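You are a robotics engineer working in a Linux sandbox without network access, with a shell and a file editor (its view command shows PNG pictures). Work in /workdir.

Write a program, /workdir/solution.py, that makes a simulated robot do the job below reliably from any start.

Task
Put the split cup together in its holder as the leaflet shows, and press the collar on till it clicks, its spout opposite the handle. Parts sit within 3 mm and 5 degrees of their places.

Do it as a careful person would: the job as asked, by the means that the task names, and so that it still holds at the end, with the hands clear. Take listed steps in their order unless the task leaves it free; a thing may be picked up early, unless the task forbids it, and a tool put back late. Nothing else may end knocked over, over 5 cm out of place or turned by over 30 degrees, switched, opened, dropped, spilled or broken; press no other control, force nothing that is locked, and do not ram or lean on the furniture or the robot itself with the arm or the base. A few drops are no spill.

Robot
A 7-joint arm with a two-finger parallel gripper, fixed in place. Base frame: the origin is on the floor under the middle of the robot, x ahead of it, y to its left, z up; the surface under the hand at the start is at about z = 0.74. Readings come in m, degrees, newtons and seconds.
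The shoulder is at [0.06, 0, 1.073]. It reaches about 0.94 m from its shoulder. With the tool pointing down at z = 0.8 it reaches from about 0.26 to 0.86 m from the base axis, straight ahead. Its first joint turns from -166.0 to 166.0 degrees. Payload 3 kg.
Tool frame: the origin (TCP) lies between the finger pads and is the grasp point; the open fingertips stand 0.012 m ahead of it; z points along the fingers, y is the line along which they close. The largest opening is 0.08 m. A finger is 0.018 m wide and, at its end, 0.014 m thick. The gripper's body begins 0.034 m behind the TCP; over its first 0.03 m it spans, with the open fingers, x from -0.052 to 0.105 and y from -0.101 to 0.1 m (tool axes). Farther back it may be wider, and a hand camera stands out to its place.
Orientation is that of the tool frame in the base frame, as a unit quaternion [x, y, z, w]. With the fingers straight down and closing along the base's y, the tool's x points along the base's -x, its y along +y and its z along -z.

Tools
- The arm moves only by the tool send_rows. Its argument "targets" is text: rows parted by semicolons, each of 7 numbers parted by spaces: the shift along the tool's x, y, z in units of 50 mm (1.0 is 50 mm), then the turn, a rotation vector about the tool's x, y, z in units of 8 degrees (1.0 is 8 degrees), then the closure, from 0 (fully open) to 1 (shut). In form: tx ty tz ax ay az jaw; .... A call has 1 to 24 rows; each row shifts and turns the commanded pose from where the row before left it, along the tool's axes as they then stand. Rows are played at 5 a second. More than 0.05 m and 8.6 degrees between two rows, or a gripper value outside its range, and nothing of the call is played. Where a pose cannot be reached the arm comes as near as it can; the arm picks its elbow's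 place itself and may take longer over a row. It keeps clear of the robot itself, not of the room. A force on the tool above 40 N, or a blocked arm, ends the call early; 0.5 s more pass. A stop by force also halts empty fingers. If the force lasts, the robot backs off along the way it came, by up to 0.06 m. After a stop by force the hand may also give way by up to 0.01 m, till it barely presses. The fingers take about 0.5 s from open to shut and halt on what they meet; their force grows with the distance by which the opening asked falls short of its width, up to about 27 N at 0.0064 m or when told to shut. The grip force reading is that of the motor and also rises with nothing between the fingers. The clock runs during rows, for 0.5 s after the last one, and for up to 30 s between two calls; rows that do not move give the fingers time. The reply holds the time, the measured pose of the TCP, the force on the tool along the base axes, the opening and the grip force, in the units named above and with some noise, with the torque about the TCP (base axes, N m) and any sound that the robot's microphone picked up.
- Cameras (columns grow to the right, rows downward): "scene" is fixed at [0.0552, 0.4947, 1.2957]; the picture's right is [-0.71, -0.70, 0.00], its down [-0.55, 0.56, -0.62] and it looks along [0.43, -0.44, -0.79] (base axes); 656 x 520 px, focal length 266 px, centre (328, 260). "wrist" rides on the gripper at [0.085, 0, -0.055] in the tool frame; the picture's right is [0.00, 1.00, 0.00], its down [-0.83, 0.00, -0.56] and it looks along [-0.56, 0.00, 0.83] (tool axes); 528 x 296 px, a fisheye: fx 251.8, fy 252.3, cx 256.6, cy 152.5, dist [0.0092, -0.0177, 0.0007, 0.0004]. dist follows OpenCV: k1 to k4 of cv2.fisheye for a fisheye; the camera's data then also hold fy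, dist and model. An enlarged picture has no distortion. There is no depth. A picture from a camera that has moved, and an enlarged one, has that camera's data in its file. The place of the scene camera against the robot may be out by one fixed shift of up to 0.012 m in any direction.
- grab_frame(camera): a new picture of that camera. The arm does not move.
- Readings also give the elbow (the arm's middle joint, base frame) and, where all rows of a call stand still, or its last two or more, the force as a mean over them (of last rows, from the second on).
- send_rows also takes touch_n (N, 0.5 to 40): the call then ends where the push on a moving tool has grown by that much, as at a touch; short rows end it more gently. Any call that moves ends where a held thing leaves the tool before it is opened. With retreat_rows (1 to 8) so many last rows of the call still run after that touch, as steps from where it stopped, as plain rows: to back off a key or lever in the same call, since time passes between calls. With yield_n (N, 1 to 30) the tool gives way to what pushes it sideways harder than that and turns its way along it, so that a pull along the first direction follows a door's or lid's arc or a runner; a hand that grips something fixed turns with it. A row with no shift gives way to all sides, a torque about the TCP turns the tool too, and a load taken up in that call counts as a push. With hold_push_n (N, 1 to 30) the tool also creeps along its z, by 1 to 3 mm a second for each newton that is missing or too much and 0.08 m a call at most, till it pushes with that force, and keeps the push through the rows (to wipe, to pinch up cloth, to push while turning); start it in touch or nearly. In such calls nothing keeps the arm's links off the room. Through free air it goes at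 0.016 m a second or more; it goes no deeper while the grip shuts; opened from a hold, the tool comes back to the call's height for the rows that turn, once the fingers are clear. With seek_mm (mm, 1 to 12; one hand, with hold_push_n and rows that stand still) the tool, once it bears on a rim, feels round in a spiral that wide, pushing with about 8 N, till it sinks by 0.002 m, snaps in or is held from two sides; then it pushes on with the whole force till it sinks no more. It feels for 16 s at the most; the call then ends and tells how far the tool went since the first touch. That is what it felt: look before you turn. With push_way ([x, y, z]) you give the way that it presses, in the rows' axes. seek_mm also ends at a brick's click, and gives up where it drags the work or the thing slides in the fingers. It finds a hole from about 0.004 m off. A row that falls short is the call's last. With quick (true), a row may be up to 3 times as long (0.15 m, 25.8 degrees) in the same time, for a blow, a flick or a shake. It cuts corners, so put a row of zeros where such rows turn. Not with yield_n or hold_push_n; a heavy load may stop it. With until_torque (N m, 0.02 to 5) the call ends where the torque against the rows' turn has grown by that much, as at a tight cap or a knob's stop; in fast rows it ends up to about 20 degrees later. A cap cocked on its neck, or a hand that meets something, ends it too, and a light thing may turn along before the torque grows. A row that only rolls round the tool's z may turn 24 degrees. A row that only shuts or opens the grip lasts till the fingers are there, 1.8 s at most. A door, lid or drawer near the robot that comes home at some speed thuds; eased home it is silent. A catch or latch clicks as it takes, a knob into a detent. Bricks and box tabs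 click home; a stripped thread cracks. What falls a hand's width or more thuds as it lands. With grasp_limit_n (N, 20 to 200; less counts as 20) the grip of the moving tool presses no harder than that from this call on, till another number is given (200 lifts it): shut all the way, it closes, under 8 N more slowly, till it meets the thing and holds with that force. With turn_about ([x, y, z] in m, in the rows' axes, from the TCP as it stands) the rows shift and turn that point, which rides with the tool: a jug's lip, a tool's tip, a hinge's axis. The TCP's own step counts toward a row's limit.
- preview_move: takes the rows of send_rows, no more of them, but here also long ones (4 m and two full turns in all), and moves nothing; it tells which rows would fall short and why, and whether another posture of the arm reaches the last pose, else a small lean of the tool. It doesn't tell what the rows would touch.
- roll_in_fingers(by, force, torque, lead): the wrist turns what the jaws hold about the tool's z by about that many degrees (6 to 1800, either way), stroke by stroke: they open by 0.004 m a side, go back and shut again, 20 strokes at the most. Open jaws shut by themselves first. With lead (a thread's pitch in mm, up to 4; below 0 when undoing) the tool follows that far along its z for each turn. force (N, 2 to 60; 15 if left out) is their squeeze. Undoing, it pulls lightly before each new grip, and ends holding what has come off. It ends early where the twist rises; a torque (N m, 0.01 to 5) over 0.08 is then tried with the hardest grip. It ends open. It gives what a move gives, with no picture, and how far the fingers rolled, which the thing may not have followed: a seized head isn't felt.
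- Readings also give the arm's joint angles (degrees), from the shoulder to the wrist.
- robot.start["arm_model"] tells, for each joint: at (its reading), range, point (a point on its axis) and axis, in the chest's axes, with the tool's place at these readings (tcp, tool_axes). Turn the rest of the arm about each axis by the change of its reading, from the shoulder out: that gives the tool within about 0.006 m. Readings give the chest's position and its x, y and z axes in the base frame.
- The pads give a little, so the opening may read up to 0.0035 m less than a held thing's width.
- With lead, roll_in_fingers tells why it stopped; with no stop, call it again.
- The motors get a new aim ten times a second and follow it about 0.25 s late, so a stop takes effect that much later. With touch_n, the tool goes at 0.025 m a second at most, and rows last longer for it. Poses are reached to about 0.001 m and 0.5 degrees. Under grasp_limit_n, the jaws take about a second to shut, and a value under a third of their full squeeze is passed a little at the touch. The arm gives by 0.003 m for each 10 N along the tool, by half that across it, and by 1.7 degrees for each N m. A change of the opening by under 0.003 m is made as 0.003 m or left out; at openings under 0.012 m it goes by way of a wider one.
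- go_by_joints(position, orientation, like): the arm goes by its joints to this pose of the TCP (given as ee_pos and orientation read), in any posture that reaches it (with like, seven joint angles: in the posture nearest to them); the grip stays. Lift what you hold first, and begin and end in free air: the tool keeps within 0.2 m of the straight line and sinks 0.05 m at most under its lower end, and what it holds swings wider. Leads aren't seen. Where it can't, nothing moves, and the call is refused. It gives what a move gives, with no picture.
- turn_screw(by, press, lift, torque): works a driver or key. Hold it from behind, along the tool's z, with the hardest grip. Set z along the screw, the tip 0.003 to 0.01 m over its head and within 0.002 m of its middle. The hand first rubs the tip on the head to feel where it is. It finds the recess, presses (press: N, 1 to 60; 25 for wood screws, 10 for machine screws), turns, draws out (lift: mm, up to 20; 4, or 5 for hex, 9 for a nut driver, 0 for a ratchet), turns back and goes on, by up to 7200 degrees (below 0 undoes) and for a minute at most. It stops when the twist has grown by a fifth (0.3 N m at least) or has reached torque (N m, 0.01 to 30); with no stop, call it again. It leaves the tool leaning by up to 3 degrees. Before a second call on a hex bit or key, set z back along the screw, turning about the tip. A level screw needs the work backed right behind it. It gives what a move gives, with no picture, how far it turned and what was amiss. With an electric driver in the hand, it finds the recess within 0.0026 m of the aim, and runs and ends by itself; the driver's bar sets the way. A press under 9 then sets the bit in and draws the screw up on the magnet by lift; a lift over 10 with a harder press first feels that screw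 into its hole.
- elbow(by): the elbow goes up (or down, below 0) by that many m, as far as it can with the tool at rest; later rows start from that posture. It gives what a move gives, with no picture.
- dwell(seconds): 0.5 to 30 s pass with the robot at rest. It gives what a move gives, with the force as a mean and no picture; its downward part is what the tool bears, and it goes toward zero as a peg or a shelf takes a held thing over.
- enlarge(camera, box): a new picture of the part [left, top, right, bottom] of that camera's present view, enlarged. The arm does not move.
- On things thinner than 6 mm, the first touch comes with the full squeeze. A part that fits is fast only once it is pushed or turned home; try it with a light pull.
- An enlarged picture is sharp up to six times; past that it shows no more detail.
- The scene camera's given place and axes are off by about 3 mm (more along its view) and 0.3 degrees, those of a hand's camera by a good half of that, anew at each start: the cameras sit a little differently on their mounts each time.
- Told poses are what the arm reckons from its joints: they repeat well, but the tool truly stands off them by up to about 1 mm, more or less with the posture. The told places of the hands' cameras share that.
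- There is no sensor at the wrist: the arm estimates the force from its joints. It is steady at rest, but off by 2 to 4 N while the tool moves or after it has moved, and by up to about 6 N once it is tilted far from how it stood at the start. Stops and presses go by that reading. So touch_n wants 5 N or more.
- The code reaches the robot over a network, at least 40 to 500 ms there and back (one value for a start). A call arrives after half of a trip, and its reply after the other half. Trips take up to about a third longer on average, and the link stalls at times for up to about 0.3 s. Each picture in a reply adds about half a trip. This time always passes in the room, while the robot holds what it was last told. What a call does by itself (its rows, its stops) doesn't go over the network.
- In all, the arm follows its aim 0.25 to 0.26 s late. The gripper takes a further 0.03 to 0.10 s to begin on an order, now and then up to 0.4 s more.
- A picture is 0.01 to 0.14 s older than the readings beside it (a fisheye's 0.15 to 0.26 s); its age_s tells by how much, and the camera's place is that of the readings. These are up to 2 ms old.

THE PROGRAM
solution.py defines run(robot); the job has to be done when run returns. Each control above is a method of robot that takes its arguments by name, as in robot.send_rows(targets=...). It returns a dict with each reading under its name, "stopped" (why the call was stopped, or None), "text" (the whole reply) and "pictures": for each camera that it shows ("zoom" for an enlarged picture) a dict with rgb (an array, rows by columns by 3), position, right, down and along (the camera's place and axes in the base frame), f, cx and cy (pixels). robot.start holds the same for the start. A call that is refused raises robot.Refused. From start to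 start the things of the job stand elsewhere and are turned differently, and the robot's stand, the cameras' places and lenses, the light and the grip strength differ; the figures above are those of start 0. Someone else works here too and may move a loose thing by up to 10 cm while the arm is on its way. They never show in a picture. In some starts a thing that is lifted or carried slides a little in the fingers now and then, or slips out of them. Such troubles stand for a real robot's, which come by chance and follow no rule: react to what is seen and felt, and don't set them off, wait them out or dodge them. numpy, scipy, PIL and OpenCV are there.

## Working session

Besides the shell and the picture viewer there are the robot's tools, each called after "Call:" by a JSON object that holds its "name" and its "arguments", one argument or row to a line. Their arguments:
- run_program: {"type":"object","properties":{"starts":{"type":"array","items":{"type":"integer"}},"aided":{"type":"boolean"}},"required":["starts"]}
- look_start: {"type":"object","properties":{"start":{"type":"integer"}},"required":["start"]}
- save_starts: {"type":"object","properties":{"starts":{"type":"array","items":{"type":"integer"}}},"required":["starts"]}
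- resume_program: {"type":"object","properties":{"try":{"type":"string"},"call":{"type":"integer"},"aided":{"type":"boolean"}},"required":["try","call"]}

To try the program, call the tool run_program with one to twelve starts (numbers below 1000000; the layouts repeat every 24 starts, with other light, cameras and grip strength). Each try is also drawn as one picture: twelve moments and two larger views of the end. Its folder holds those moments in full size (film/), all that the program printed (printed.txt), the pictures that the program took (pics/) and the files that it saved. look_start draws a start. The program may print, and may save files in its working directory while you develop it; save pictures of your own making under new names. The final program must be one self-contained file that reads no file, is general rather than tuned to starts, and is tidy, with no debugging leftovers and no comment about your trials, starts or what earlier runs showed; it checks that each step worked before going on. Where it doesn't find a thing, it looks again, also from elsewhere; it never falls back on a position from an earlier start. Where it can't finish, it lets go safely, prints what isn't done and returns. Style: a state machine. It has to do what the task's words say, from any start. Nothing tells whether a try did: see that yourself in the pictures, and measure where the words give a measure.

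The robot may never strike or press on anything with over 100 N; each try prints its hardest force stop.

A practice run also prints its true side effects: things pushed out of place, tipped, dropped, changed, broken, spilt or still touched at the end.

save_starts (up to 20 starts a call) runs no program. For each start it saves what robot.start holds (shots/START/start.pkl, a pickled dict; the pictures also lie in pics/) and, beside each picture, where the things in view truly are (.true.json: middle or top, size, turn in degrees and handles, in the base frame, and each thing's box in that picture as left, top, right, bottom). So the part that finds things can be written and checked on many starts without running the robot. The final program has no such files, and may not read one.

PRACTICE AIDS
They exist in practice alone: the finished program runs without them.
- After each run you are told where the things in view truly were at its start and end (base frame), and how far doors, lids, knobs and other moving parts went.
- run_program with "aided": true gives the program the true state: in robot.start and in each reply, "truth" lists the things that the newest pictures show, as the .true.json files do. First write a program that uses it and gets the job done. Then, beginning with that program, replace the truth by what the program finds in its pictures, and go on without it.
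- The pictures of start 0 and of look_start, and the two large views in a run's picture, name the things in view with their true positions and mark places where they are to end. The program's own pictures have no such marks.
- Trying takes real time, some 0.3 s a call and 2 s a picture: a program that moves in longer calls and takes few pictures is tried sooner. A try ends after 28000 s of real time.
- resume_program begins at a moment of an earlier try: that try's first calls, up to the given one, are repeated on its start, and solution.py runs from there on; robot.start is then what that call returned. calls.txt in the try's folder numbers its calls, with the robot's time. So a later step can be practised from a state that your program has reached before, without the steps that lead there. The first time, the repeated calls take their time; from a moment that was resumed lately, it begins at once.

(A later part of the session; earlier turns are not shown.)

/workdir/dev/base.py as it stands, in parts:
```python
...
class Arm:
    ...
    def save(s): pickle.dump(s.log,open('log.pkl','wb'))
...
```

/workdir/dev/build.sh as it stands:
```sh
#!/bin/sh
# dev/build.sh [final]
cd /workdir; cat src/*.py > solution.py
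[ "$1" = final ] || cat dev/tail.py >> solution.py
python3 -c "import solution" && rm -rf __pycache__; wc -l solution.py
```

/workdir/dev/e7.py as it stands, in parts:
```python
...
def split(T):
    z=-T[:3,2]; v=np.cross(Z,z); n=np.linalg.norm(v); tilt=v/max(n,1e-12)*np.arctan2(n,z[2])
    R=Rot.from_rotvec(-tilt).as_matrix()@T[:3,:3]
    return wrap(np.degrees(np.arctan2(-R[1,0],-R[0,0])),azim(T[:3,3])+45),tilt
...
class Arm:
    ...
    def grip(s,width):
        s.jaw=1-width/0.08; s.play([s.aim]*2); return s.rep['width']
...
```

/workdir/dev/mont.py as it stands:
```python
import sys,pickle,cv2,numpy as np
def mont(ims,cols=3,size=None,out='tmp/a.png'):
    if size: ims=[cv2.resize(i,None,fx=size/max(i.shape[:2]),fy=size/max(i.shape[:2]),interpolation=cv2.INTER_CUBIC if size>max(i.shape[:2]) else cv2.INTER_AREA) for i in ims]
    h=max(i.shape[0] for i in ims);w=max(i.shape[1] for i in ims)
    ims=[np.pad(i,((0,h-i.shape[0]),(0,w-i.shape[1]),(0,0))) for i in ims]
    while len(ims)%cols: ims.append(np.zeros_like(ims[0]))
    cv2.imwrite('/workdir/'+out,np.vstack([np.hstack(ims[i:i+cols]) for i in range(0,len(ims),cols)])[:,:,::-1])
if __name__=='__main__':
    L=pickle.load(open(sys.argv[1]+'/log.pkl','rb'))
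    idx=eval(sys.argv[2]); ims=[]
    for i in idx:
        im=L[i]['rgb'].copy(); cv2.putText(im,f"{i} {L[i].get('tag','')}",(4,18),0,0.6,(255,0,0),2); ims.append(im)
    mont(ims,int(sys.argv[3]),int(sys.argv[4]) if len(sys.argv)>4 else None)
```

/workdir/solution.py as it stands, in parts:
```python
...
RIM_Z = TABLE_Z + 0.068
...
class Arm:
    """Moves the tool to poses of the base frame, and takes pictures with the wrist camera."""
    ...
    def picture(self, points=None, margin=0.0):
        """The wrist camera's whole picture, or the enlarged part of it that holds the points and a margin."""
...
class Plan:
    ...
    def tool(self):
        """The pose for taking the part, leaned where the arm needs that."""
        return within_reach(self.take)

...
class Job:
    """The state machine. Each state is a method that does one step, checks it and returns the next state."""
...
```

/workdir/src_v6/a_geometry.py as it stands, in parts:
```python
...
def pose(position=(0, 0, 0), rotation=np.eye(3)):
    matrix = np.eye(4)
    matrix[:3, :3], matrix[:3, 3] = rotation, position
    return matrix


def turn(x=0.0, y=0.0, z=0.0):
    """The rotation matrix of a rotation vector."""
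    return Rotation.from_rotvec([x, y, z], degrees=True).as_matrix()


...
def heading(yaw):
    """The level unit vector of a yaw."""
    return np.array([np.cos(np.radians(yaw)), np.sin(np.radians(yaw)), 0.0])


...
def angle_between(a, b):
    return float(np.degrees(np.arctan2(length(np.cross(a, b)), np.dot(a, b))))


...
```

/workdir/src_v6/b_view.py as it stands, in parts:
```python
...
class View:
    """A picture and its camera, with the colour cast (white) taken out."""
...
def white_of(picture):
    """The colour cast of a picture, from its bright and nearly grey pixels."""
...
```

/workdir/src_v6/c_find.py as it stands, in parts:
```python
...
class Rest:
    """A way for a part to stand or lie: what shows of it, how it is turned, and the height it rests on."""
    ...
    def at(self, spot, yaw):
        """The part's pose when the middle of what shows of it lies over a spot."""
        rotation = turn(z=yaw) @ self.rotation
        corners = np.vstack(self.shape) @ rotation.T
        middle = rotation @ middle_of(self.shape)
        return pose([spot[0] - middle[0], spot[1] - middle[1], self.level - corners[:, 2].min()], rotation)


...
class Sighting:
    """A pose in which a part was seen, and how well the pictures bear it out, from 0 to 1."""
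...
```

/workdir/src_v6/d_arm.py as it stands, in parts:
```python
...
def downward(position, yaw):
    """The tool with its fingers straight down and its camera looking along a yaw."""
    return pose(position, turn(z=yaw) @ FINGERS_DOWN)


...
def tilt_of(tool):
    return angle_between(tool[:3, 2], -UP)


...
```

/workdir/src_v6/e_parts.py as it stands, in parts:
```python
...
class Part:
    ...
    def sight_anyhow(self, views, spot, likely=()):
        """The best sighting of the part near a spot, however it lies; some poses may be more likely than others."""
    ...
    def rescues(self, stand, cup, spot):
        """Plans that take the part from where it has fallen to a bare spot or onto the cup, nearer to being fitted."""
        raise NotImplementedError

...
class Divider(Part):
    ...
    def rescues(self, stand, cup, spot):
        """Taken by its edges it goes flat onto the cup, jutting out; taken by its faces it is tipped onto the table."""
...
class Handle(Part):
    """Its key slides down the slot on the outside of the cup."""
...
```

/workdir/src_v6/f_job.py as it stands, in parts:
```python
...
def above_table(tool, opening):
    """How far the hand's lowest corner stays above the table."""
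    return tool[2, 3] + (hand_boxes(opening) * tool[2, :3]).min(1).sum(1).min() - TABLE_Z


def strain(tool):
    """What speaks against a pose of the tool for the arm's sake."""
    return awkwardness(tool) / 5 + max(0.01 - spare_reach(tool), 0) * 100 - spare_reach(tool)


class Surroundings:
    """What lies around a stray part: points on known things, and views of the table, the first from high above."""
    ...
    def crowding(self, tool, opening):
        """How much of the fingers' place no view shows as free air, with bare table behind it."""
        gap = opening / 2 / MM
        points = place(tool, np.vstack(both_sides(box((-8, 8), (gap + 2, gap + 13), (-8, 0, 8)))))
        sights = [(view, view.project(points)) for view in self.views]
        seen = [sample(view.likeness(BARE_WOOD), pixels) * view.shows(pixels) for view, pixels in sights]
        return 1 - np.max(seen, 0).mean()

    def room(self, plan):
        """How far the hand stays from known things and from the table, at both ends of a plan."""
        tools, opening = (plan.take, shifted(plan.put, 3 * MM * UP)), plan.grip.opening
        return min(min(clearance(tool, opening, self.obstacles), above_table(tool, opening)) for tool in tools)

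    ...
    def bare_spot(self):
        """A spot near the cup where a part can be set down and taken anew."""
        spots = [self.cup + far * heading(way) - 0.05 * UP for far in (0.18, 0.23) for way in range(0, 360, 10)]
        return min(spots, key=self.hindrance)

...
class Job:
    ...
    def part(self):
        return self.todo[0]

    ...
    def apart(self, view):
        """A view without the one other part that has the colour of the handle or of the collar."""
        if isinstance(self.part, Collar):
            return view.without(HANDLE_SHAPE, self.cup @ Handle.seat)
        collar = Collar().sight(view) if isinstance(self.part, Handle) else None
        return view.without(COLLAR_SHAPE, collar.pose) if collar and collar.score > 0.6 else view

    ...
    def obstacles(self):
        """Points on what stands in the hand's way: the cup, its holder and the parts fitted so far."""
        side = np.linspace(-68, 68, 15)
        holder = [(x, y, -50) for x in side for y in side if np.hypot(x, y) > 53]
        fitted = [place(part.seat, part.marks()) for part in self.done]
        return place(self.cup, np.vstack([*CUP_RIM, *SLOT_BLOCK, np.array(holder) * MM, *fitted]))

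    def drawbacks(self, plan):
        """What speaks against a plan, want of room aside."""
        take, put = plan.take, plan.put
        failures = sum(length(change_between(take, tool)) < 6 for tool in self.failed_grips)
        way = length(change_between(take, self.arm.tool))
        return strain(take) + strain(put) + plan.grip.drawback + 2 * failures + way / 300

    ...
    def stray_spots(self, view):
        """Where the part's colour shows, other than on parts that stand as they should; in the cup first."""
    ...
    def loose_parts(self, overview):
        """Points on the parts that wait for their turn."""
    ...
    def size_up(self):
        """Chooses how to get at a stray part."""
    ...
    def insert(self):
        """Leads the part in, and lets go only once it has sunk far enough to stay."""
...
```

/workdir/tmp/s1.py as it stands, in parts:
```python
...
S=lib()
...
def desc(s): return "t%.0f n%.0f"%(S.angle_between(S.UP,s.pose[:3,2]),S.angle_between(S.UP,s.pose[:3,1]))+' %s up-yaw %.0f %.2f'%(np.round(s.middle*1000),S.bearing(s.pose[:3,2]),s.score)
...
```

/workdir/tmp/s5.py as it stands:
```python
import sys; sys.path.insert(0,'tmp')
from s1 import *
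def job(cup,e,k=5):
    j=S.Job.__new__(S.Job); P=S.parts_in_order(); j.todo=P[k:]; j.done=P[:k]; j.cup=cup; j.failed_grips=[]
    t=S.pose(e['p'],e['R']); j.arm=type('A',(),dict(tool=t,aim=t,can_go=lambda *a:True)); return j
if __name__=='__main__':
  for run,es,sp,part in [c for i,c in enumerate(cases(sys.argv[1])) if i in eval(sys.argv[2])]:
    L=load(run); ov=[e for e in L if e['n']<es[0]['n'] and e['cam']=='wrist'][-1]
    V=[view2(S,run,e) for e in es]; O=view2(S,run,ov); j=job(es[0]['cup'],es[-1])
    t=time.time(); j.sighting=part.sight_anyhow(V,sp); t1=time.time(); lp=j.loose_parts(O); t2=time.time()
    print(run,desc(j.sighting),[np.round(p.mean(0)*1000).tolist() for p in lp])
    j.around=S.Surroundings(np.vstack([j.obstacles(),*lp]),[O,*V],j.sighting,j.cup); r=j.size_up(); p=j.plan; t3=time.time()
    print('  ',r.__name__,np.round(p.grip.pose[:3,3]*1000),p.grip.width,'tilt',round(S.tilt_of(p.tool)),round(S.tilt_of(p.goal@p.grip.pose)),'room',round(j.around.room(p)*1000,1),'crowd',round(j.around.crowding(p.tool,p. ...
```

View /workdir/tmp/a.png

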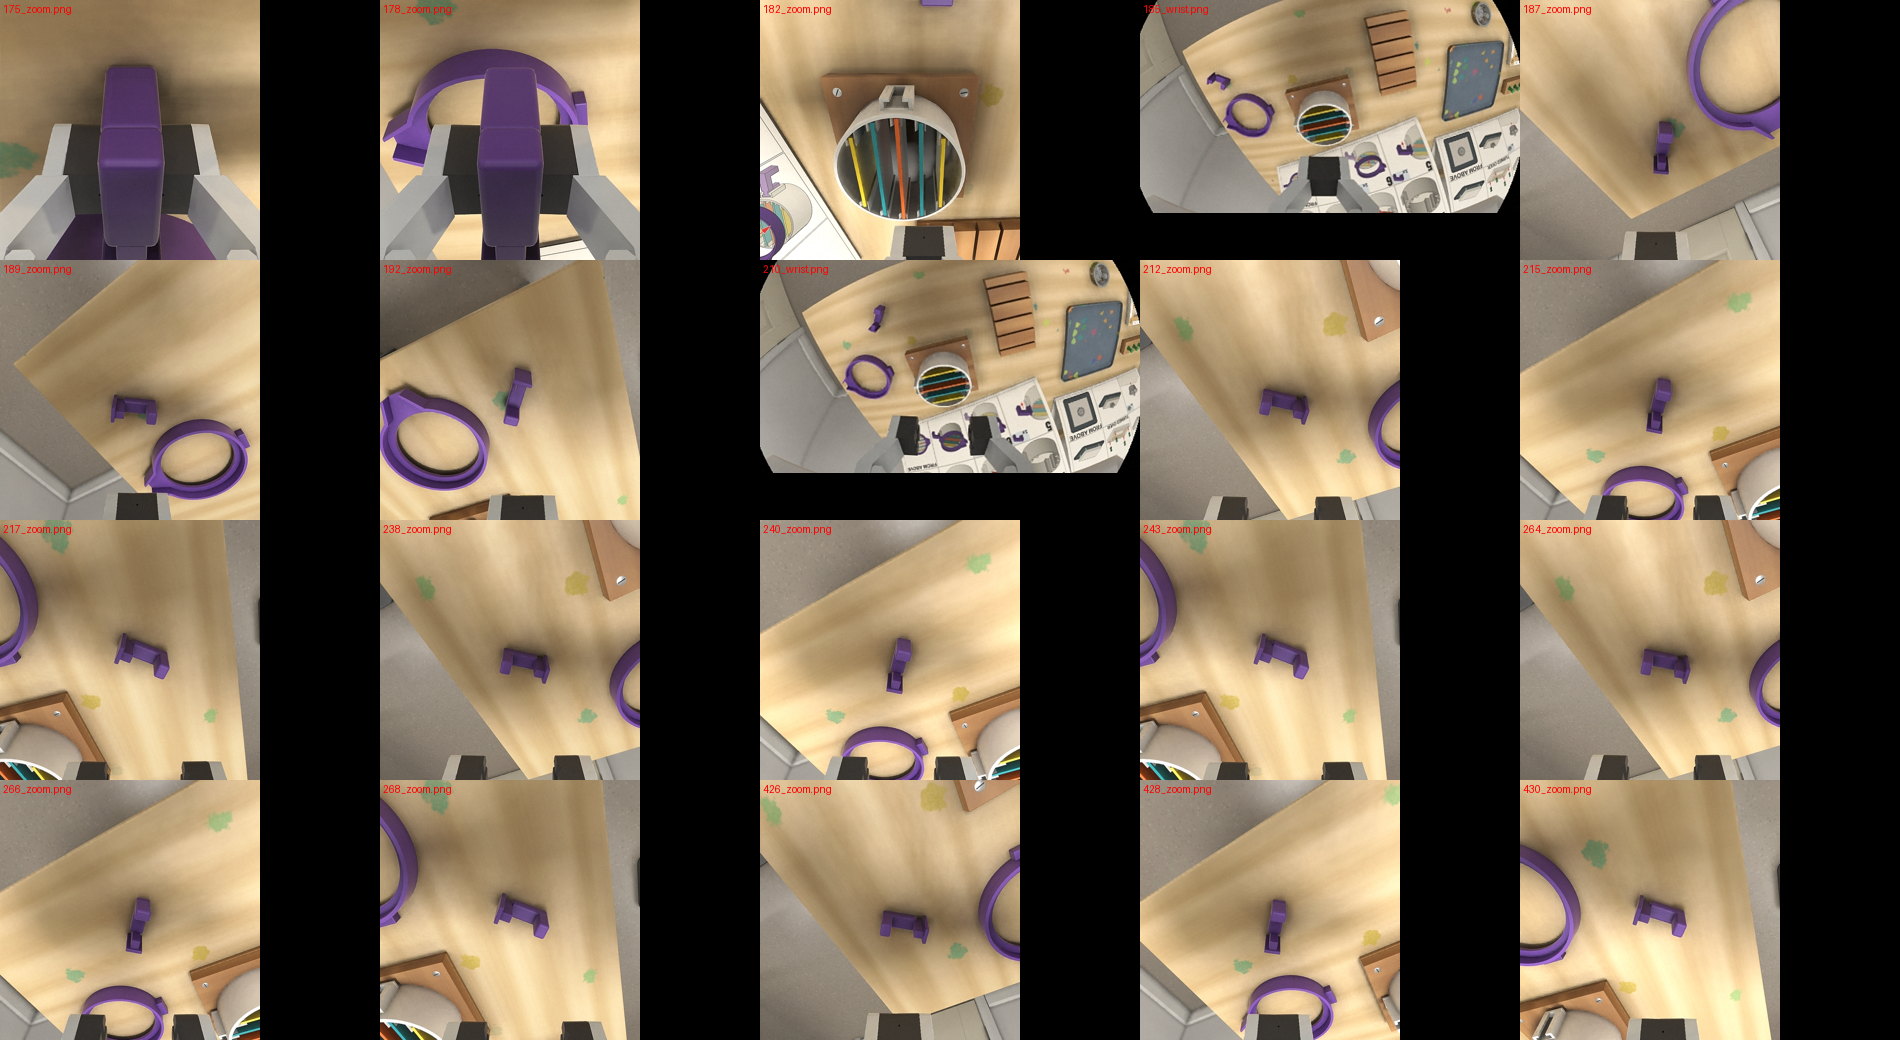

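```bash
cd /workdir && cat runs/065_start346/pics/210_wrist.json; echo; cat runs/065_start346/pics/212_zoom.json; echo; cat dev/logs.py | head -30; grep -n "cup" runs/066_start346/out.txt | head -5; cat tmp/s1.py
```

```text
{"position": [0.1982, 0.5188, 1.0754], "right": [-0.966, 0.2585, 0.0067], "down": [0.2181, 0.8006, 0.558], "along": [0.1388, 0.5405, -0.8298], "f": 251.8, "cx": 256.6, "cy": 152.5, "fy": 252.3, "dist": [0.0092, -0.0177, 0.0007, 0.0004], "model": "fisheye", "age_s": 0.247}
{"position": [0.2475, 0.6263, 0.9629], "right": [0.4352, 0.9003, -0.0004], "down": [0.7451, -0.3599, 0.5616], "along": [0.5055, -0.2448, -0.8274], "f": 474.2, "cx": 288.6, "cy": 354.8, "age_s": 0.246}
import sys,pickle,json,glob,cv2,numpy as np
sys.path.insert(0,'/workdir/dev')
from mont import mont
def pic(run,e):
    f=f"{run}/pics/{e['n']:03d}_{e['cam']}"
    c=json.load(open(f+'.json'))
    for k in ('position','right','down','along','dist'):
        if k in c: c[k]=np.array(c[k])
    c['rgb']=cv2.imread(f+'.png')[:,:,::-1].copy()
    return c
def load(run):
    L=pickle.load(open(run+'/log.pkl','rb'))
    files=sorted(glob.glob(run+'/pics/*.png'),key=lambda f:int(f.split('/')[-1].split('_')[0]))
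    files=[f for f in files if not f.split('/')[-1].startswith('000')]
    if len(files)==len(L)+1: files=files[1:]
    if len(files)==len(L):
        for e,f in zip(L,files): e['n']=int(f.split('/')[-1].split('_')[0])
    else: print('count mismatch',run,len(files),len(L))
    return L
if __name__=='__main__':
    ims=[]
    for spec in sys.argv[3:]:
        run,tags=spec.split(':'); L=load(run)
        for tag in tags.split(','):
            k=0
            if '#' in tag: tag,k=tag.split('#'); k=int(k)
            e=[e for e in L if e['tag'].startswith(tag)][k]
            im=pic(run,e)['rgb']; cv2.putText(im,f"{run[-7:]} {e['tag']}",(4,18),0,0.6,(255,0,0),2); ims.append(im)
    mont(ims,int(sys.argv[1]),int(sys.argv[2]))
4:   cup [254.6, 736.8] 0.0 mount [-0.3, 0.3, -1.2]
6:   cup [254.7, 736.8] -0.09 mount [-0.3, 0.3, -1.2]
21:   cup [255.0, 737.1] -0.15 mount [-0.3, 0.3, -1.2]
57:   cup [255.3, 736.6] -5.19 mount [-0.3, 0.3, -1.2]
93:   cup [254.4, 736.6] -5.47 mount [-0.3, 0.3, -1.2]
import sys,glob,time,pickle; sys.path.insert(0,'dev')
from data import *
S=lib()
def cases(pat):
    for run in sorted(glob.glob('runs/'+pat)):
        L=load(run); i=0
        while i<len(L):
            if L[i]['tag'].startswith('search') and L[i]['cam']=='zoom':
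                es=L[i:i+3]; i+=3
                yaw=[S.yaw_and_tilt(S.pose(e['p'],e['R']))[0] for e in es]
                sp=np.mean([e['p']+.02*S.heading(y) for e,y in zip(es,yaw)],0)
                sp[2]=S.RIM_Z if np.linalg.norm((sp-es[0]['cup'][:3,3])[:2])<.06 else S.BLOCK_Z
                part=[p for p in S.parts_in_order() if p.name==es[0]['tag'][7:]][0]
                yield run,es,sp,part
            else: i+=1
def desc(s): return "t%.0f n%.0f"%(S.angle_between(S.UP,s.pose[:3,2]),S.angle_between(S.UP,s.pose[:3,1]))+' %s up-yaw %.0f %.2f'%(np.round(s.middle*1000),S.bearing(s.pose[:3,2]),s.score)
if __name__=='__main__':
  for run,es,sp,part in cases(sys.argv[1]):
    V=[view2(S,run,e) for e in es]; t=time.time()
    s=part.sight_anyhow(V,sp)
    anyhow=S.replace(part.rest,shape=part.shape,spread=(8,8,8,15,15,15))
    fl=S.refined(V,part.colour,anyhow,S.turned_about(s.pose,s.pose[:3,:3]@part.lookalikes[1]@s.pose[:3,:3].T,s.middle))
    print(run[5:],es[0]['n'],part.name,desc(s),'| flip %.2f'%fl.score,'%.1fs'%(time.time()-t),flush=True)
```

```bash
cd /workdir && cat > tmp/s15.py <<'P'
import sys,json; sys.path.insert(0,'tmp')
from s5 import *
run='runs/065_start346'
def P(n,cam): return pic(run,dict(n=n,cam=cam))
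def case(ov,zs):
    W=S.white_of(P(ov,'wrist'))
    O=S.View(P(ov,'wrist'),W); V=[S.View(P(n,'zoom'),W) for n in zs]
    cup=S.pose((.2547,.7368,S.RIM_Z),S.turn(z=-5))
    j=job(cup,dict(p=np.array([.25,.6,.9]),R=S.downward((0,0,0),150)[:3,:3]))
    spots=j.stray_spots(O); V=[j.apart(v) for v in V]
    j.sighting=j.part.sight_anyhow(V,spots[0])
    j.around=S.Surroundings(np.vstack([j.obstacles(),*j.loose_parts(O)]),[O,*V],j.sighting,j.cup)
    return j
def show(j,n=6,key=lambda p:round(S.angle_between(S.UP,p.goal[:3,2])/10)):
    A=j.around; spot=A.bare_spot(); print(desc(j.sighting),'spot',np.round(spot*1000))
    P_=[p for p in j.part.rescues(j.sighting.pose,j.cup,spot) if S.tilt_of(p.take)<70]
    rows=[(j.drawbacks(p)+S.tilt_of(p.take)/20+10*A.crowding(p.take,p.grip.opening)+1500*max(-.002-A.room(p),0),p) for p in P_]
    rows.sort(key=lambda r:r[0]); seen=set()
    for c,p in rows:
        k=key(p)
        if k in seen: continue
        seen.add(k); print('  %.1f'%c,np.round(p.grip.pose[:3,3]*1000),p.grip.width,'up %.0f n %.0f'%(S.angle_between(S.UP,p.goal[:3,2]),S.angle_between(S.UP,p.goal[:3,1])),'db %.1f'%p.grip.drawback,'tilt %.0f %.0f'%(S.tilt_of(p.take),S.tilt_of(p.put)),'strain %.1f %.1f'%(S.strain(p.take),S.strain(p.put)),'crowd %.2f room %.1f'%(A.crowding(p.take,p.grip.opening),A.room(p)*1000),'tab %.1f %.1f'%(S.above_table(p.take,p.grip.opening)*1000,S.above_table(p.put,p.grip.opening)*1000))
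        if len(seen)>=n: break
if __name__=='__main__':
    for ov,zs in ((185,(187,189,192)),(210,(212,215,217)),(236,(238,240,243)),(424,(426,428,430))):
        show(case(ov,zs))
P
time python3 tmp/s15.py
```

```text
t179 n91 [457. 600. 753.] up-yaw -136 0.93 spot [345. 581. 758.]
  11.2 [14.  0. 15.] 0.0136 up 179 n 91 db 10.5 tilt 1 1 strain -0.1 -0.2 crowd 0.00 room 2.0 tab 2.0 4.8
  15.7 [-0. -3. 16.] 0.0455 up 102 n 168 db 6.9 tilt 22 56 strain -0.1 -0.2 crowd 0.00 room -6.8 tab -1.0 -9.8
  57.7 [-0. -5. 17.] 0.0455 up 90 n 180 db 6.6 tilt 44 45 strain -0.2 -0.2 crowd 0.00 room -34.3 tab -3.2 -37.3
  61.5 [-0. -5. 17.] 0.0455 up 78 n 168 db 6.9 tilt 44 57 strain -0.2 -0.2 crowd 0.00 room -36.6 tab -36.6 -9.0
t180 n90 [345. 582. 753.] up-yaw -42 0.93 spot [345. 581. 758.]
  10.8 [ 0.  0. 15.] 0.0455 up 180 n 90 db 10.5 tilt 0 0 strain -0.1 -0.2 crowd 0.00 room 2.1 tab 2.1 5.0
  15.4 [-0. -3. 16.] 0.0455 up 102 n 168 db 6.9 tilt 22 56 strain -0.2 -0.2 crowd 0.00 room -6.8 tab -1.2 -9.8
  57.6 [ 0.  5. 17.] 0.0455 up 90 n 0 db 6.6 tilt 45 45 strain -0.1 -0.2 crowd 0.00 room -34.3 tab -3.5 -37.3
  62.6 [-0. -5. 17.] 0.0455 up 78 n 168 db 6.9 tilt 45 57 strain -0.2 -0.2 crowd 0.00 room -37.5 tab -37.5 -9.0
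t180 n90 [345. 581. 753.] up-yaw -127 0.93 spot [345. 581. 758.]
  10.8 [ 0.  0. 15.] 0.0455 up 180 n 90 db 10.5 tilt 0 0 strain -0.1 -0.2 crowd 0.00 room 1.8 tab 1.8 4.9
  15.5 [-0. -3. 16.] 0.0455 up 102 n 168 db 6.9 tilt 22 56 strain -0.2 -0.2 crowd 0.00 room -6.8 tab -1.6 -9.8
  57.5 [ 0.  5. 17.] 0.0455 up 90 n 0 db 6.6 tilt 45 45 strain -0.1 -0.2 crowd 0.00 room -34.3 tab -3.8 -37.3
  63.9 [-0. -5. 17.] 0.0455 up 78 n 168 db 6.9 tilt 45 57 strain -0.2 -0.2 crowd 0.00 room -38.3 tab -38.3 -9.0
t180 n90 [385. 581. 753.] up-yaw -110 0.93 spot [345. 581. 758.]
  10.9 [ 0.  0. 15.] 0.0455 up 180 n 90 db 10.5 tilt 0 0 strain -0.1 -0.2 crowd 0.00 room 2.0 tab 2.0 4.8
  15.6 [-0. -3. 16.] 0.0455 up 102 n 168 db 6.9 tilt 22 56 strain -0.1 -0.2 crowd 0.00 room -6.8 tab -1.5 -9.8
  57.6 [ 0.  5. 17.] 0.0455 up 90 n 0 db 6.6 tilt 45 45 strain -0.1 -0.2 crowd 0.00 room -34.3 tab -3.6 -37.3
  63.4 [-0. -5. 17.] 0.0455 up 78 n 168 db 6.9 tilt 45 57 strain -0.1 -0.2 crowd 0.00 room -37.9 tab -37.9 -9.0
real	0m23.201s
user	0m23.296s
sys	0m0.471s
```

```bash
cd /workdir && python3 - <<'P'
from PIL import Image, ImageDraw
import glob
fs=sorted(glob.glob('runs/065_start346/pics/*.png'))
sel=[f for f in fs if int(f.split('/')[-1][:3]) in (407,409,411,413,424,428,448,450,452,454,474,476,478,494,498,500,502,520,522,544)]
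W=5; s=(380,260)
im=Image.new('RGB',(W*s[0],(len(sel)+W-1)//W*s[1]))
for i,f in enumerate(sel):
    p=Image.open(f).convert('RGB'); p.thumbnail(s); d=ImageDraw.Draw(p); d.text((3,3),f.split('/')[-1],fill=(255,0,0)); im.paste(p,(i%W*s[0],i//W*s[1]))
im.save('tmp/a.png'); print(im.size)
P
awk 'NR>=325' runs/065_start346/calls.txt | awk '{printf "%s:%s:%s ", $1,$2,substr($4,1,4)} END{print ""}'
```

```text
(1900, 1040)
325:633.0:send 326:635.0:send 327:636.4:send 328:639.9:send 329:643.5:send 330:646.0:send 331:647.2:send 332:648.2:send 333:649.6:send 334:650.9:send 335:652.9:send 336:653.1:grab 337:657.3:send 338:657.4:enla 339:661.3:send 340:661.4:enla 341:665.8:send 342:666.1:enla 343:670.1:prev 344:671.7:send 345:677.0:send 346:680.0:send 347:680.9:send 348:682.7:send 349:683.9:send 350:687.7:send 351:690.2:send 352:691.5:send 353:692.7:send 354:694.1:send 355:695.3:send 356:698.2:send 357:698.3:grab 358:702.5:send 359:702.7:enla 360:706.3:send 361:706.4:enla 362:710.7:send 363:710.9:enla 364:715.0:prev 365:722.2:send 366:723.0:send 367:724.7:send 368:726.1:send 369:731.5:send 370:733.0:send 371:734.2:send 372:737.2:send 373:737.3:grab 374:741.6:send 375:741.7:enla 376:745.4:send 377:745.5:enla 378:749.9:send 379:750.0:enla 380:754.6:prev 381:757.7:send 382:763.2:send 383:766.1:send 384:767.2:send 385:768.4:send 386:770.6:send 387:772.0:send 388:773.2:send 389:776.9:send 390:779.4:send 391:780.6:send 392:781.8:send 393:783.2:send 394:784.3:send 395:789.7:send 396:789.8:grab 397:794.1:send 398:794.2:enla 399:798.1:send 400:798.3:enla 401:802.7:send 402:802.8:enla 403:807.3:prev 404:810.1:send 405:815.6:send 406:818.8:send 407:819.8:send 408:821.0:send 409:823.1:send 410:824.5:send 411:825.5:send 412:829.2:send 413:831.9:send 414:833.1:send 415:834.4:send 416:835.8:send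 417:836.8:send 418:842.2:send 419:842.3:grab 420:846.6:send 421:846.7:enla 422:850.6:send 423:850.8:enla 424:855.2:send 425:855.3:enla 426:859.7:prev 427:862.5:send 428:868.0:send 429:871.1:send 430:872.1:send 431:873.4:send 432:875.4:send 433:876.8:send 434:877.9:send 435:881.6:send 436:884.0:send 437:884.9:send 438:886.8:send 439:889.2:send 440:889.3:enla 441:893.6:send 442:893.7:grab 443:898.0:send 444:898.2:enla 445:902.1:send 446:902.2:enla 447:906.6:send 448:906.7:enla 449:911.2:prev 450:914.1:send 451:919.6:send 452:922.6:send 453:923.6:send 454:924.8:send 455:926.9:send 456:928.2:send 457:929.4:send 458:931.9:send 459:932.0:enla 460:936.2:send 461:936.4:grab 462:940.6:send 463:940.8:enla 464:944.8:send 465:944.9:enla 466:949.4:send 467:949.5:enla 468:954.2:prev 469:957.0:send 470:962.5:send 471:965.7:send 472:966.7:send 473:967.9:send 474:969.7:send 475:971.2:send 476:972.2:send 477:975.9:send 478:978.3:send 479:979.3:send 480:981.1:send 481:983.6:send 482:983.8:enla 483:988.1:send 484:988.2:grab 485:992.5:send 486:992.6:enla 487:996.5:send 488:996.6:enla 489:1001.0:send 490:1001.2:enla 491:1005.8:prev 492:1008.6:send 493:1014.2:send 494:1017.4:send 495:1018.4:send 496:1019.6:send 497:1021.6:send 498:1023.0:send 499:1024.1:send 500:1027.2:send 501:1028.9:send 502:1031.3:send 503:1031.4:enla 504:1033.1:send 
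```

View /workdir/tmp/a.png

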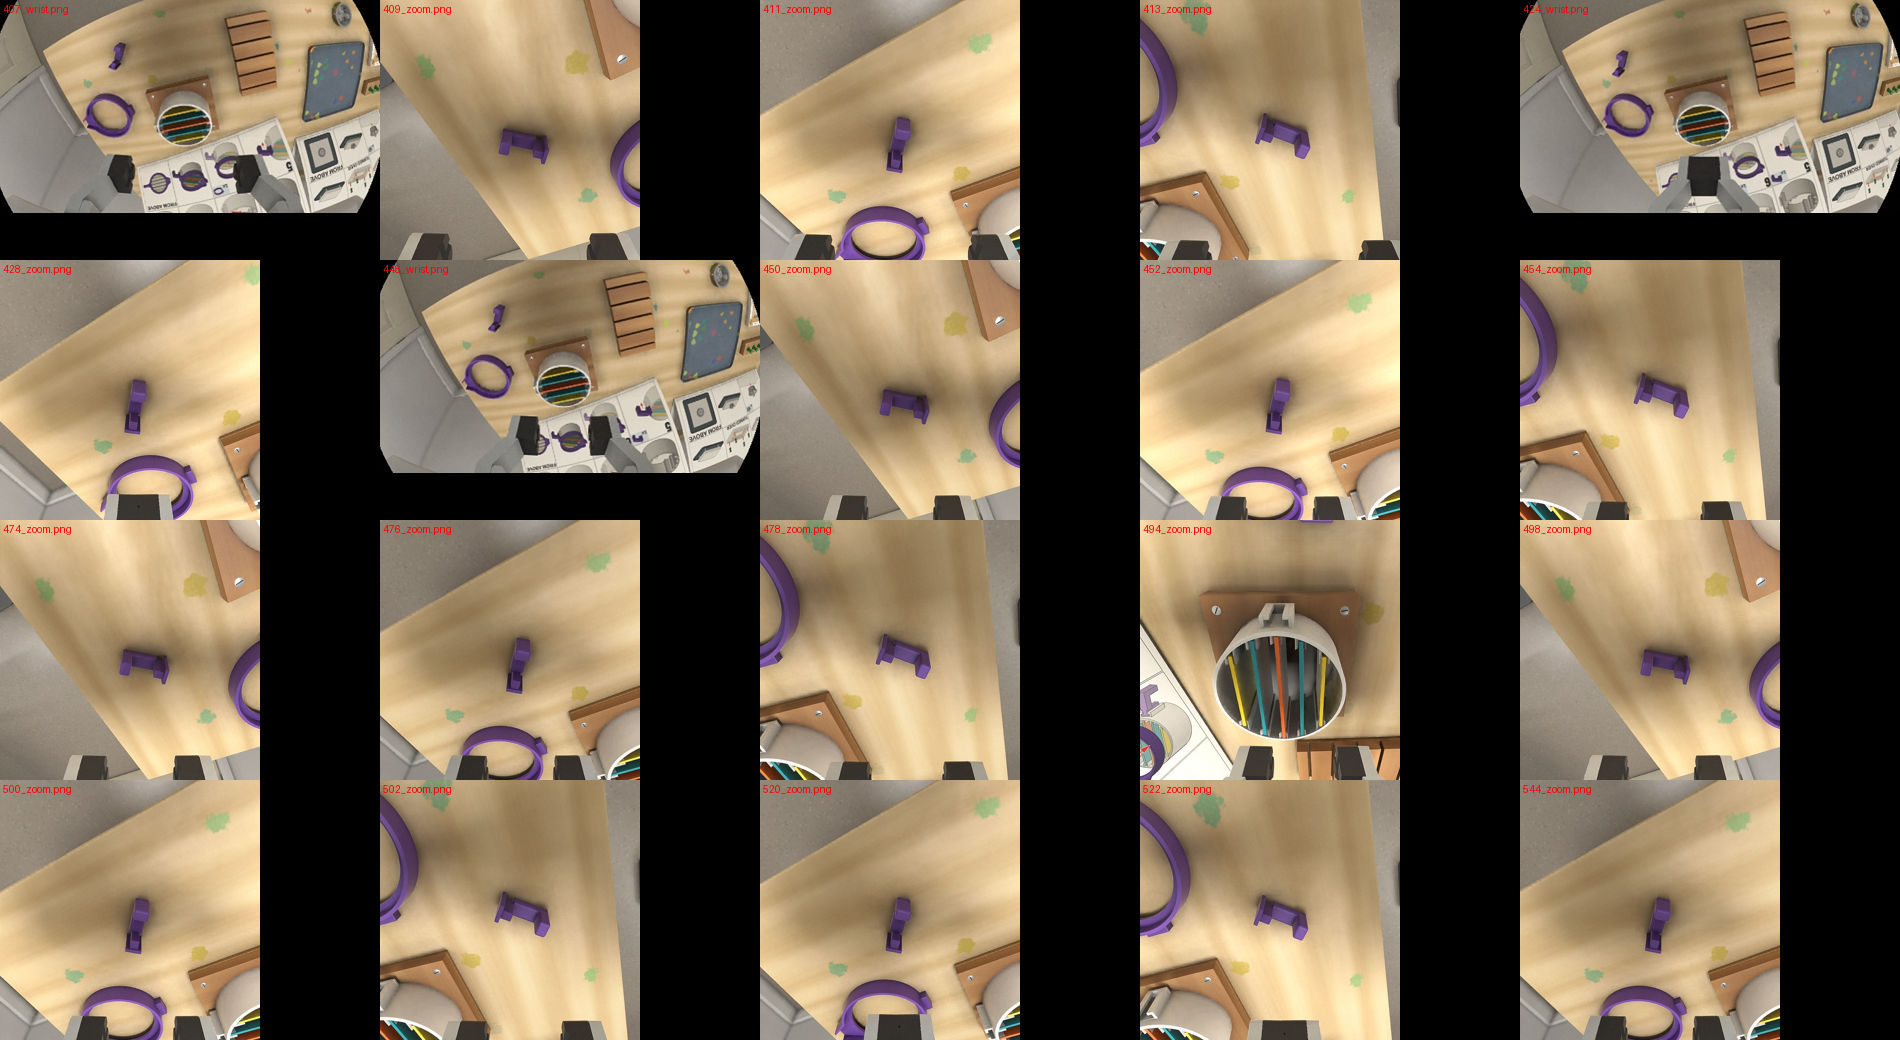

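```bash
cd /workdir && cat > tmp/s16.py <<'P'
# which plan wins for each way the handle can rest, on a bare table
import sys,json; sys.path.insert(0,'tmp')
from s5 import *
from scipy.spatial import ConvexHull
from multiprocessing import Pool
H=S.Handle()
def rests():
    rng=np.random.default_rng(0); lo,hi=np.vstack(H.shape).min(0),np.vstack(H.shape).max(0)
    p=rng.uniform(lo,hi,(200000,3)); m=np.zeros(len(p),bool)
    for s in H.shape: m|=((p>=s.min(0))&(p<=s.max(0))).all(1)
    com=p[m].mean(0); pts=np.vstack(H.shape); h=ConvexHull(pts); out=[]
    for eq,sim in zip(h.equations,h.simplices):
        n=eq[:3]; face=pts[abs(pts@n+eq[3])<3e-4]; d=-(com@n+eq[3]); u=np.linalg.svd(n[None])[2][1:]
        try: fh=ConvexHull(face@u.T)
        except Exception: continue
        mg=-(fh.equations[:,:2]@(u@com)+fh.equations[:,2]).max()
        if mg>5e-4 and not any(n@o[0]>.995 for o in out): out.append((n,np.degrees(np.arctan2(mg,d))))
    return com,out
com,RESTS=rests()
def settle(R):
    """the rest that a released pose falls into: steepest descent of the centre's height"""
    pts=np.vstack(H.shape)-com; up=R[2].copy(); rng=np.random.default_rng(0)
    for i in range(1500):
        t=up+rng.normal(0,.01,(40,3)); t/=np.linalg.norm(t,axis=1)[:,None]; hts=-(t@pts.T).min(1)
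        if hts.min()<-(pts@up).min(): up=t[hts.argmin()]
    return up
def name(up):
    k=np.argmax(abs(up)); return {(2,1):'FEET',(2,-1):'back',(1,1):'side+',(1,-1):'side-',(0,1):'onT',(0,-1):'onleg'}[(k,int(np.sign(up[k])))]
class Bare(S.Surroundings):
    def __init__(s,ob): s.obstacles=ob
    def crowding(s,*a): return 0
def one(a):
    k,(r,az),yaw=a; n=RESTS[k][0]
    R=S.Rotation.align_vectors([[0,0,-1]],[n])[0].as_matrix()
    spot=S.SHOULDER*(1,1,0)+r*S.heading(az)+S.UP*.758; cup=S.pose(spot+.2*S.heading(az+90)+.05*S.UP)
    stand=S.Rest(H.shape,R,S.TABLE_Z).at(spot,yaw)
    j=job(cup,dict(p=spot+.15*S.UP,R=S.downward((0,0,0),az+100)[:3,:3])); j.around=A=Bare(j.obstacles()); A.bare_spot=lambda:spot
    j.sighting=S.Sighting(S.replace(H.rest),stand,1); j.visits=S.Counter(); j.moves=[]
    nxt=j.size_up(); p=j.plan
    return '%-6s r%.2f yaw%3d -> %-6s %-8s w%.1f tilt %2.0f %2.0f room %5.1f tab %5.1f %5.1f strain %.1f %.1f db %.1f up %.0f'%(name(-n),r,yaw,name(settle(p.goal[:3,:3])),nxt.__name__,p.grip.width*1000,S.tilt_of(p.take),S.tilt_of(p.put),A.room(p)*1000,S.above_table(p.take,p.grip.opening)*1000,S.above_table(p.put,p.grip.opening)*1000,S.strain(p.take),S.strain(p.put),p.grip.drawback,S.angle_between(S.UP,p.goal[:3,2]))
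if __name__=='__main__':
    print(np.round(com*1000,1),[(name(-n),np.round(n,2).tolist(),round(m)) for n,m in RESTS])
    jobs=[(k,ra,y) for k in range(len(RESTS)) if name(-RESTS[k][0])!='FEET' for ra in ((.45,30),(.72,0)) for y in (0,50,100,200,290)]
    with Pool() as P: print('\n'.join(P.map(one,jobs)))
P
nproc; time python3 tmp/s16.py
```

```text
2
[ 0.6  0.  19.5] [('onT', [-1.0, 0.0, 0.0], 18), ('FEET', [0.01, -0.0, -1.0], 19), ('side+', [0.03, -1.0, -0.0], 58), ('back', [0.0, -0.0, 1.0], 28), ('onleg', [1.0, -0.0, -0.0], 14), ('side-', [0.03, 1.0, 0.0], 58)]
onT    r0.45 yaw  0 -> FEET   salvage  w13.6 tilt 22 42 room   8.2 tab  22.1  19.8 strain -0.4 -0.4 db 2.1 up 25
onT    r0.45 yaw 50 -> FEET   salvage  w13.6 tilt 22 42 room   8.2 tab  22.1  19.8 strain -0.4 -0.4 db 2.1 up 25
onT    r0.45 yaw100 -> FEET   salvage  w13.6 tilt 22 42 room   8.2 tab  22.1  19.8 strain -0.4 -0.4 db 2.1 up 25
onT    r0.45 yaw200 -> FEET   salvage  w13.6 tilt 22 42 room   8.2 tab  22.1  19.8 strain -0.3 -0.4 db 2.1 up 25
onT    r0.45 yaw290 -> FEET   salvage  w13.6 tilt 45 20 room  21.4 tab  21.4  20.7 strain -0.3 -0.4 db 1.5 up 25
onT    r0.72 yaw  0 -> FEET   salvage  w13.6 tilt 22 42 room   9.0 tab  22.1  19.8 strain -0.2 -0.2 db 2.1 up 25
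onT    r0.72 yaw 50 -> FEET   salvage  w13.6 tilt 22 42 room   9.0 tab  22.1  19.8 strain -0.1 -0.2 db 2.1 up 25
onT    r0.72 yaw100 -> FEET   salvage  w13.6 tilt 22 42 room   9.0 tab  22.1  19.8 strain -0.1 -0.2 db 2.1 up 25
onT    r0.72 yaw200 -> FEET   salvage  w13.6 tilt 22 42 room  -2.3 tab  28.6  -5.3 strain 1.6 -0.2 db 2.6 up 25
onT    r0.72 yaw290 -> FEET   salvage  w13.6 tilt 22 42 room   9.0 tab  22.1  19.8 strain -0.1 -0.2 db 2.1 up 25
side+  r0.45 yaw  0 -> FEET   salvage  w45.5 tilt 23 55 room  -2.4 tab  -2.4   3.5 strain -0.4 -0.4 db 1.9 up 12
side+  r0.45 yaw 50 -> FEET   salvage  w45.5 tilt 23 55 room  -2.4 tab  -2.4   3.5 strain -0.3 -0.4 db 1.9 up 12
side+  r0.45 yaw100 -> FEET   salvage  w45.5 tilt 23 55 room  -2.4 tab  -2.4   3.5 strain -0.3 -0.4 db 1.9 up 12
side+  r0.45 yaw200 -> side+  salvage  w45.5 tilt  2  0 room   1.1 tab   1.1   3.0 strain -0.3 -0.3 db 5.5 up 90
side+  r0.45 yaw290 -> FEET   salvage  w45.5 tilt 23 55 room  -2.4 tab  -2.4   3.5 strain -0.4 -0.4 db 1.9 up 12
side+  r0.72 yaw  0 -> FEET   salvage  w45.5 tilt 23 55 room  -2.4 tab  -2.4   3.5 strain -0.1 -0.2 db 1.9 up 12
side+  r0.72 yaw 50 -> FEET   salvage  w45.5 tilt 23 55 room  -2.4 tab  -2.4   3.5 strain 0.9 -0.2 db 1.9 up 12
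side+  r0.72 yaw100 -> side+  salvage  w31.7 tilt  2  0 room   1.6 tab   1.6   3.0 strain -0.1 -0.1 db 5.5 up 90
side+  r0.72 yaw200 -> FEET   salvage  w45.5 tilt 23 55 room  -2.4 tab  -2.4   3.5 strain -0.1 -0.2 db 1.9 up 12
side+  r0.72 yaw290 -> FEET   salvage  w45.5 tilt 23 55 room  -2.4 tab  -2.4   3.5 strain -0.1 -0.2 db 1.9 up 12
back   r0.45 yaw  0 -> back   salvage  w13.6 tilt  0  0 room  -2.0 tab  -2.0  -2.0 strain -0.4 -0.4 db 10.0 up 180
back   r0.45 yaw 50 -> back   salvage  w45.5 tilt  0  0 room  -2.0 tab  -2.0  -2.0 strain -0.3 -0.3 db 10.0 up 180
back   r0.45 yaw100 -> back   salvage  w13.6 tilt  0  0 room  -2.0 tab  -2.0  -2.0 strain -0.3 -0.4 db 10.0 up 180
back   r0.45 yaw200 -> back   salvage  w45.5 tilt  0  0 room  -2.0 tab  -2.0  -2.0 strain -0.3 -0.3 db 10.0 up 180
back   r0.45 yaw290 -> back   salvage  w13.6 tilt  0  0 room  -2.0 tab  -2.0  -2.0 strain -0.3 -0.4 db 10.0 up 180
back   r0.72 yaw  0 -> back   salvage  w45.5 tilt  0  0 room  -2.0 tab  -2.0  -2.0 strain -0.1 -0.1 db 10.0 up 180
back   r0.72 yaw 50 -> back   salvage  w13.6 tilt  0  0 room  -2.0 tab  -2.0  -2.0 strain -0.1 -0.1 db 10.0 up 180
back   r0.72 yaw100 -> back   salvage  w13.6 tilt  0  0 room  -2.0 tab  -2.0  -2.0 strain -0.1 -0.1 db 10.0 up 180
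back   r0.72 yaw200 -> back   salvage  w45.5 tilt  0  0 room  -2.0 tab  -2.0  -2.0 strain -0.1 -0.1 db 10.0 up 180
back   r0.72 yaw290 -> back   salvage  w13.6 tilt  0  0 room  -2.0 tab  -2.0  -2.0 strain -0.1 -0.1 db 10.0 up 180
onleg  r0.45 yaw  0 -> FEET   salvage  w13.6 tilt 22 42 room   7.6 tab   7.6  16.7 strain -0.3 -0.4 db 2.1 up 25
onleg  r0.45 yaw 50 -> FEET   salvage  w13.6 tilt 45 20 room   3.5 tab  11.9  24.2 strain -0.2 -0.4 db 2.0 up 25
onleg  r0.45 yaw100 -> FEET   salvage  w13.6 tilt 45 20 room   6.9 tab   6.9  17.6 strain -0.3 -0.4 db 1.5 up 25
onleg  r0.45 yaw200 -> FEET   salvage  w13.6 tilt 22 42 room   7.6 tab   7.6  16.7 strain -0.4 -0.4 db 2.1 up 25
onleg  r0.45 yaw290 -> FEET   salvage  w13.6 tilt 22 42 room   7.6 tab   7.6  16.7 strain -0.3 -0.4 db 2.1 up 25
onleg  r0.72 yaw  0 -> FEET   salvage  w13.6 tilt 22 42 room   7.6 tab   7.6  16.7 strain 2.9 -0.2 db 2.1 up 25
onleg  r0.72 yaw 50 -> FEET   drag     w13.6 tilt 22 42 room  -5.4 tab  14.1  -8.4 strain -0.0 -0.2 db 2.6 up 25
onleg  r0.72 yaw100 -> FEET   salvage  w13.6 tilt 22 42 room   2.3 tab   7.6  16.7 strain -0.1 -0.2 db 2.1 up 25
onleg  r0.72 yaw200 -> FEET   salvage  w13.6 tilt 22 42 room   7.6 tab   7.6  16.7 strain -0.1 -0.2 db 2.1 up 25
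onleg  r0.72 yaw290 -> FEET   salvage  w13.6 tilt 22 42 room   7.6 tab   7.6  16.7 strain -0.0 -0.2 db 2.1 up 25
side-  r0.45 yaw  0 -> side-  salvage  w32.0 tilt  2  0 room   2.6 tab   2.6   3.0 strain -0.4 -0.4 db 5.5 up 90
side-  r0.45 yaw 50 -> FEET   salvage  w45.5 tilt 23 55 room  -2.4 tab  -2.4   3.5 strain -0.3 -0.4 db 1.9 up 12
side-  r0.45 yaw100 -> FEET   salvage  w45.5 tilt 23 55 room  -2.4 tab  -2.4   3.5 strain -0.4 -0.4 db 1.9 up 12
side-  r0.45 yaw200 -> FEET   salvage  w45.5 tilt 23 55 room  -2.4 tab  -2.4   3.5 strain -0.4 -0.4 db 1.9 up 12
side-  r0.45 yaw290 -> FEET   salvage  w45.5 tilt 23 55 room  -2.4 tab  -2.4   3.5 strain -0.3 -0.4 db 1.9 up 12
side-  r0.72 yaw  0 -> FEET   salvage  w45.5 tilt 23 55 room  -2.4 tab  -2.4   3.5 strain -0.1 -0.2 db 1.9 up 12
side-  r0.72 yaw 50 -> FEET   salvage  w45.5 tilt 23 55 room  -2.4 tab  -2.4   3.5 strain -0.1 -0.2 db 1.9 up 12
side-  r0.72 yaw100 -> FEET   salvage  w45.5 tilt 23 55 room  -2.4 tab  -2.4   3.5 strain -0.1 -0.2 db 1.9 up 12
side-  r0.72 yaw200 -> FEET   salvage  w45.5 tilt 23 55 room  -2.4 tab  -2.4   3.5 strain -0.0 -0.2 db 1.9 up 12
side-  r0.72 yaw290 -> side-  salvage  w32.0 tilt  2  0 room   2.6 tab   2.6   3.0 strain -0.1 -0.1 db 5.5 up 90
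real	0m44.101s
user	1m22.097s
sys	0m0.093s
```

```bash
cd /workdir && dev/build.sh && cat >> solution.py <<'P'
def _ready(self):
    self.cup=pose((.2547,.7368,RIM_Z)); self.todo[5].astray=True
    self.arm.white=white_of(self.arm.picture())
    return self.gauge
Job.get_ready=_ready
Job.MOST_VISITS=5
_play=Arm.play
def _play2(self,poses,touch=None):
    try: return _play(self,poses,touch)
    finally:
        if _ST['state'].startswith(('salvage','set_down')): print('     .',len(poses),touch,'z %.1f aim %.1f'%(self.tool[2,3]*1000,poses[-1][2,3]*1000),_ST['rep']['contact_force'],'w',self.width)
Arm.play=_play2
P
```

```text
1697 solution.py
```

Call:
{"name": "resume_program", "arguments": {
  "try": "065_start346",
  "call": 419
}}

```text
start 346: the program ran to its end; ended at 1117 s after 118 calls; force stops 1, the hardest at 40 N; side effects: none; picture: runs/067_start346/film.png
truly, at the start (base frame, m): short divider middle [0.092, 0.677, 0.775], turned 3.0 degrees; medium divider middle [0.096, 0.581, 0.775], turned 3.0 degrees; long divider middle [0.09, 0.708, 0.775], turned 3.0 degrees; medium divider middle [0.093, 0.645, 0.775], turned 3.0 degrees; short divider middle [0.095, 0.613, 0.775], turned 3.0 degrees; slide-in handle middle [0.405, 0.606, 0.756], turned -99.0 degrees; spout collar middle [0.437, 0.707, 0.752], turned 180.0 degrees
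truly, at the end (base frame, m): short divider middle [0.255, 0.703, 0.779], turned -180.0 degrees; medium divider middle [0.255, 0.753, 0.779], turned -180.0 degrees; long divider middle [0.255, 0.736, 0.779], turned -180.0 degrees; medium divider middle [0.255, 0.719, 0.779], turned -180.0 degrees; short divider middle [0.255, 0.77, 0.779], turned -180.0 degrees; slide-in handle middle [0.34, 0.578, 0.756], turned -59.0 degrees; spout collar middle [0.438, 0.708, 0.752], turned 179.0 degrees; split cup body middle [0.259, 0.736, 0.777], turned 0.0 degrees; slotted block middle [0.093, 0.645, 0.751], turned 3.0 degrees; split cup leaflet middle [0.226, 0.955, 0.873], turned 12.0 degrees
Not done: handle, collar END t1116 calls 118
```

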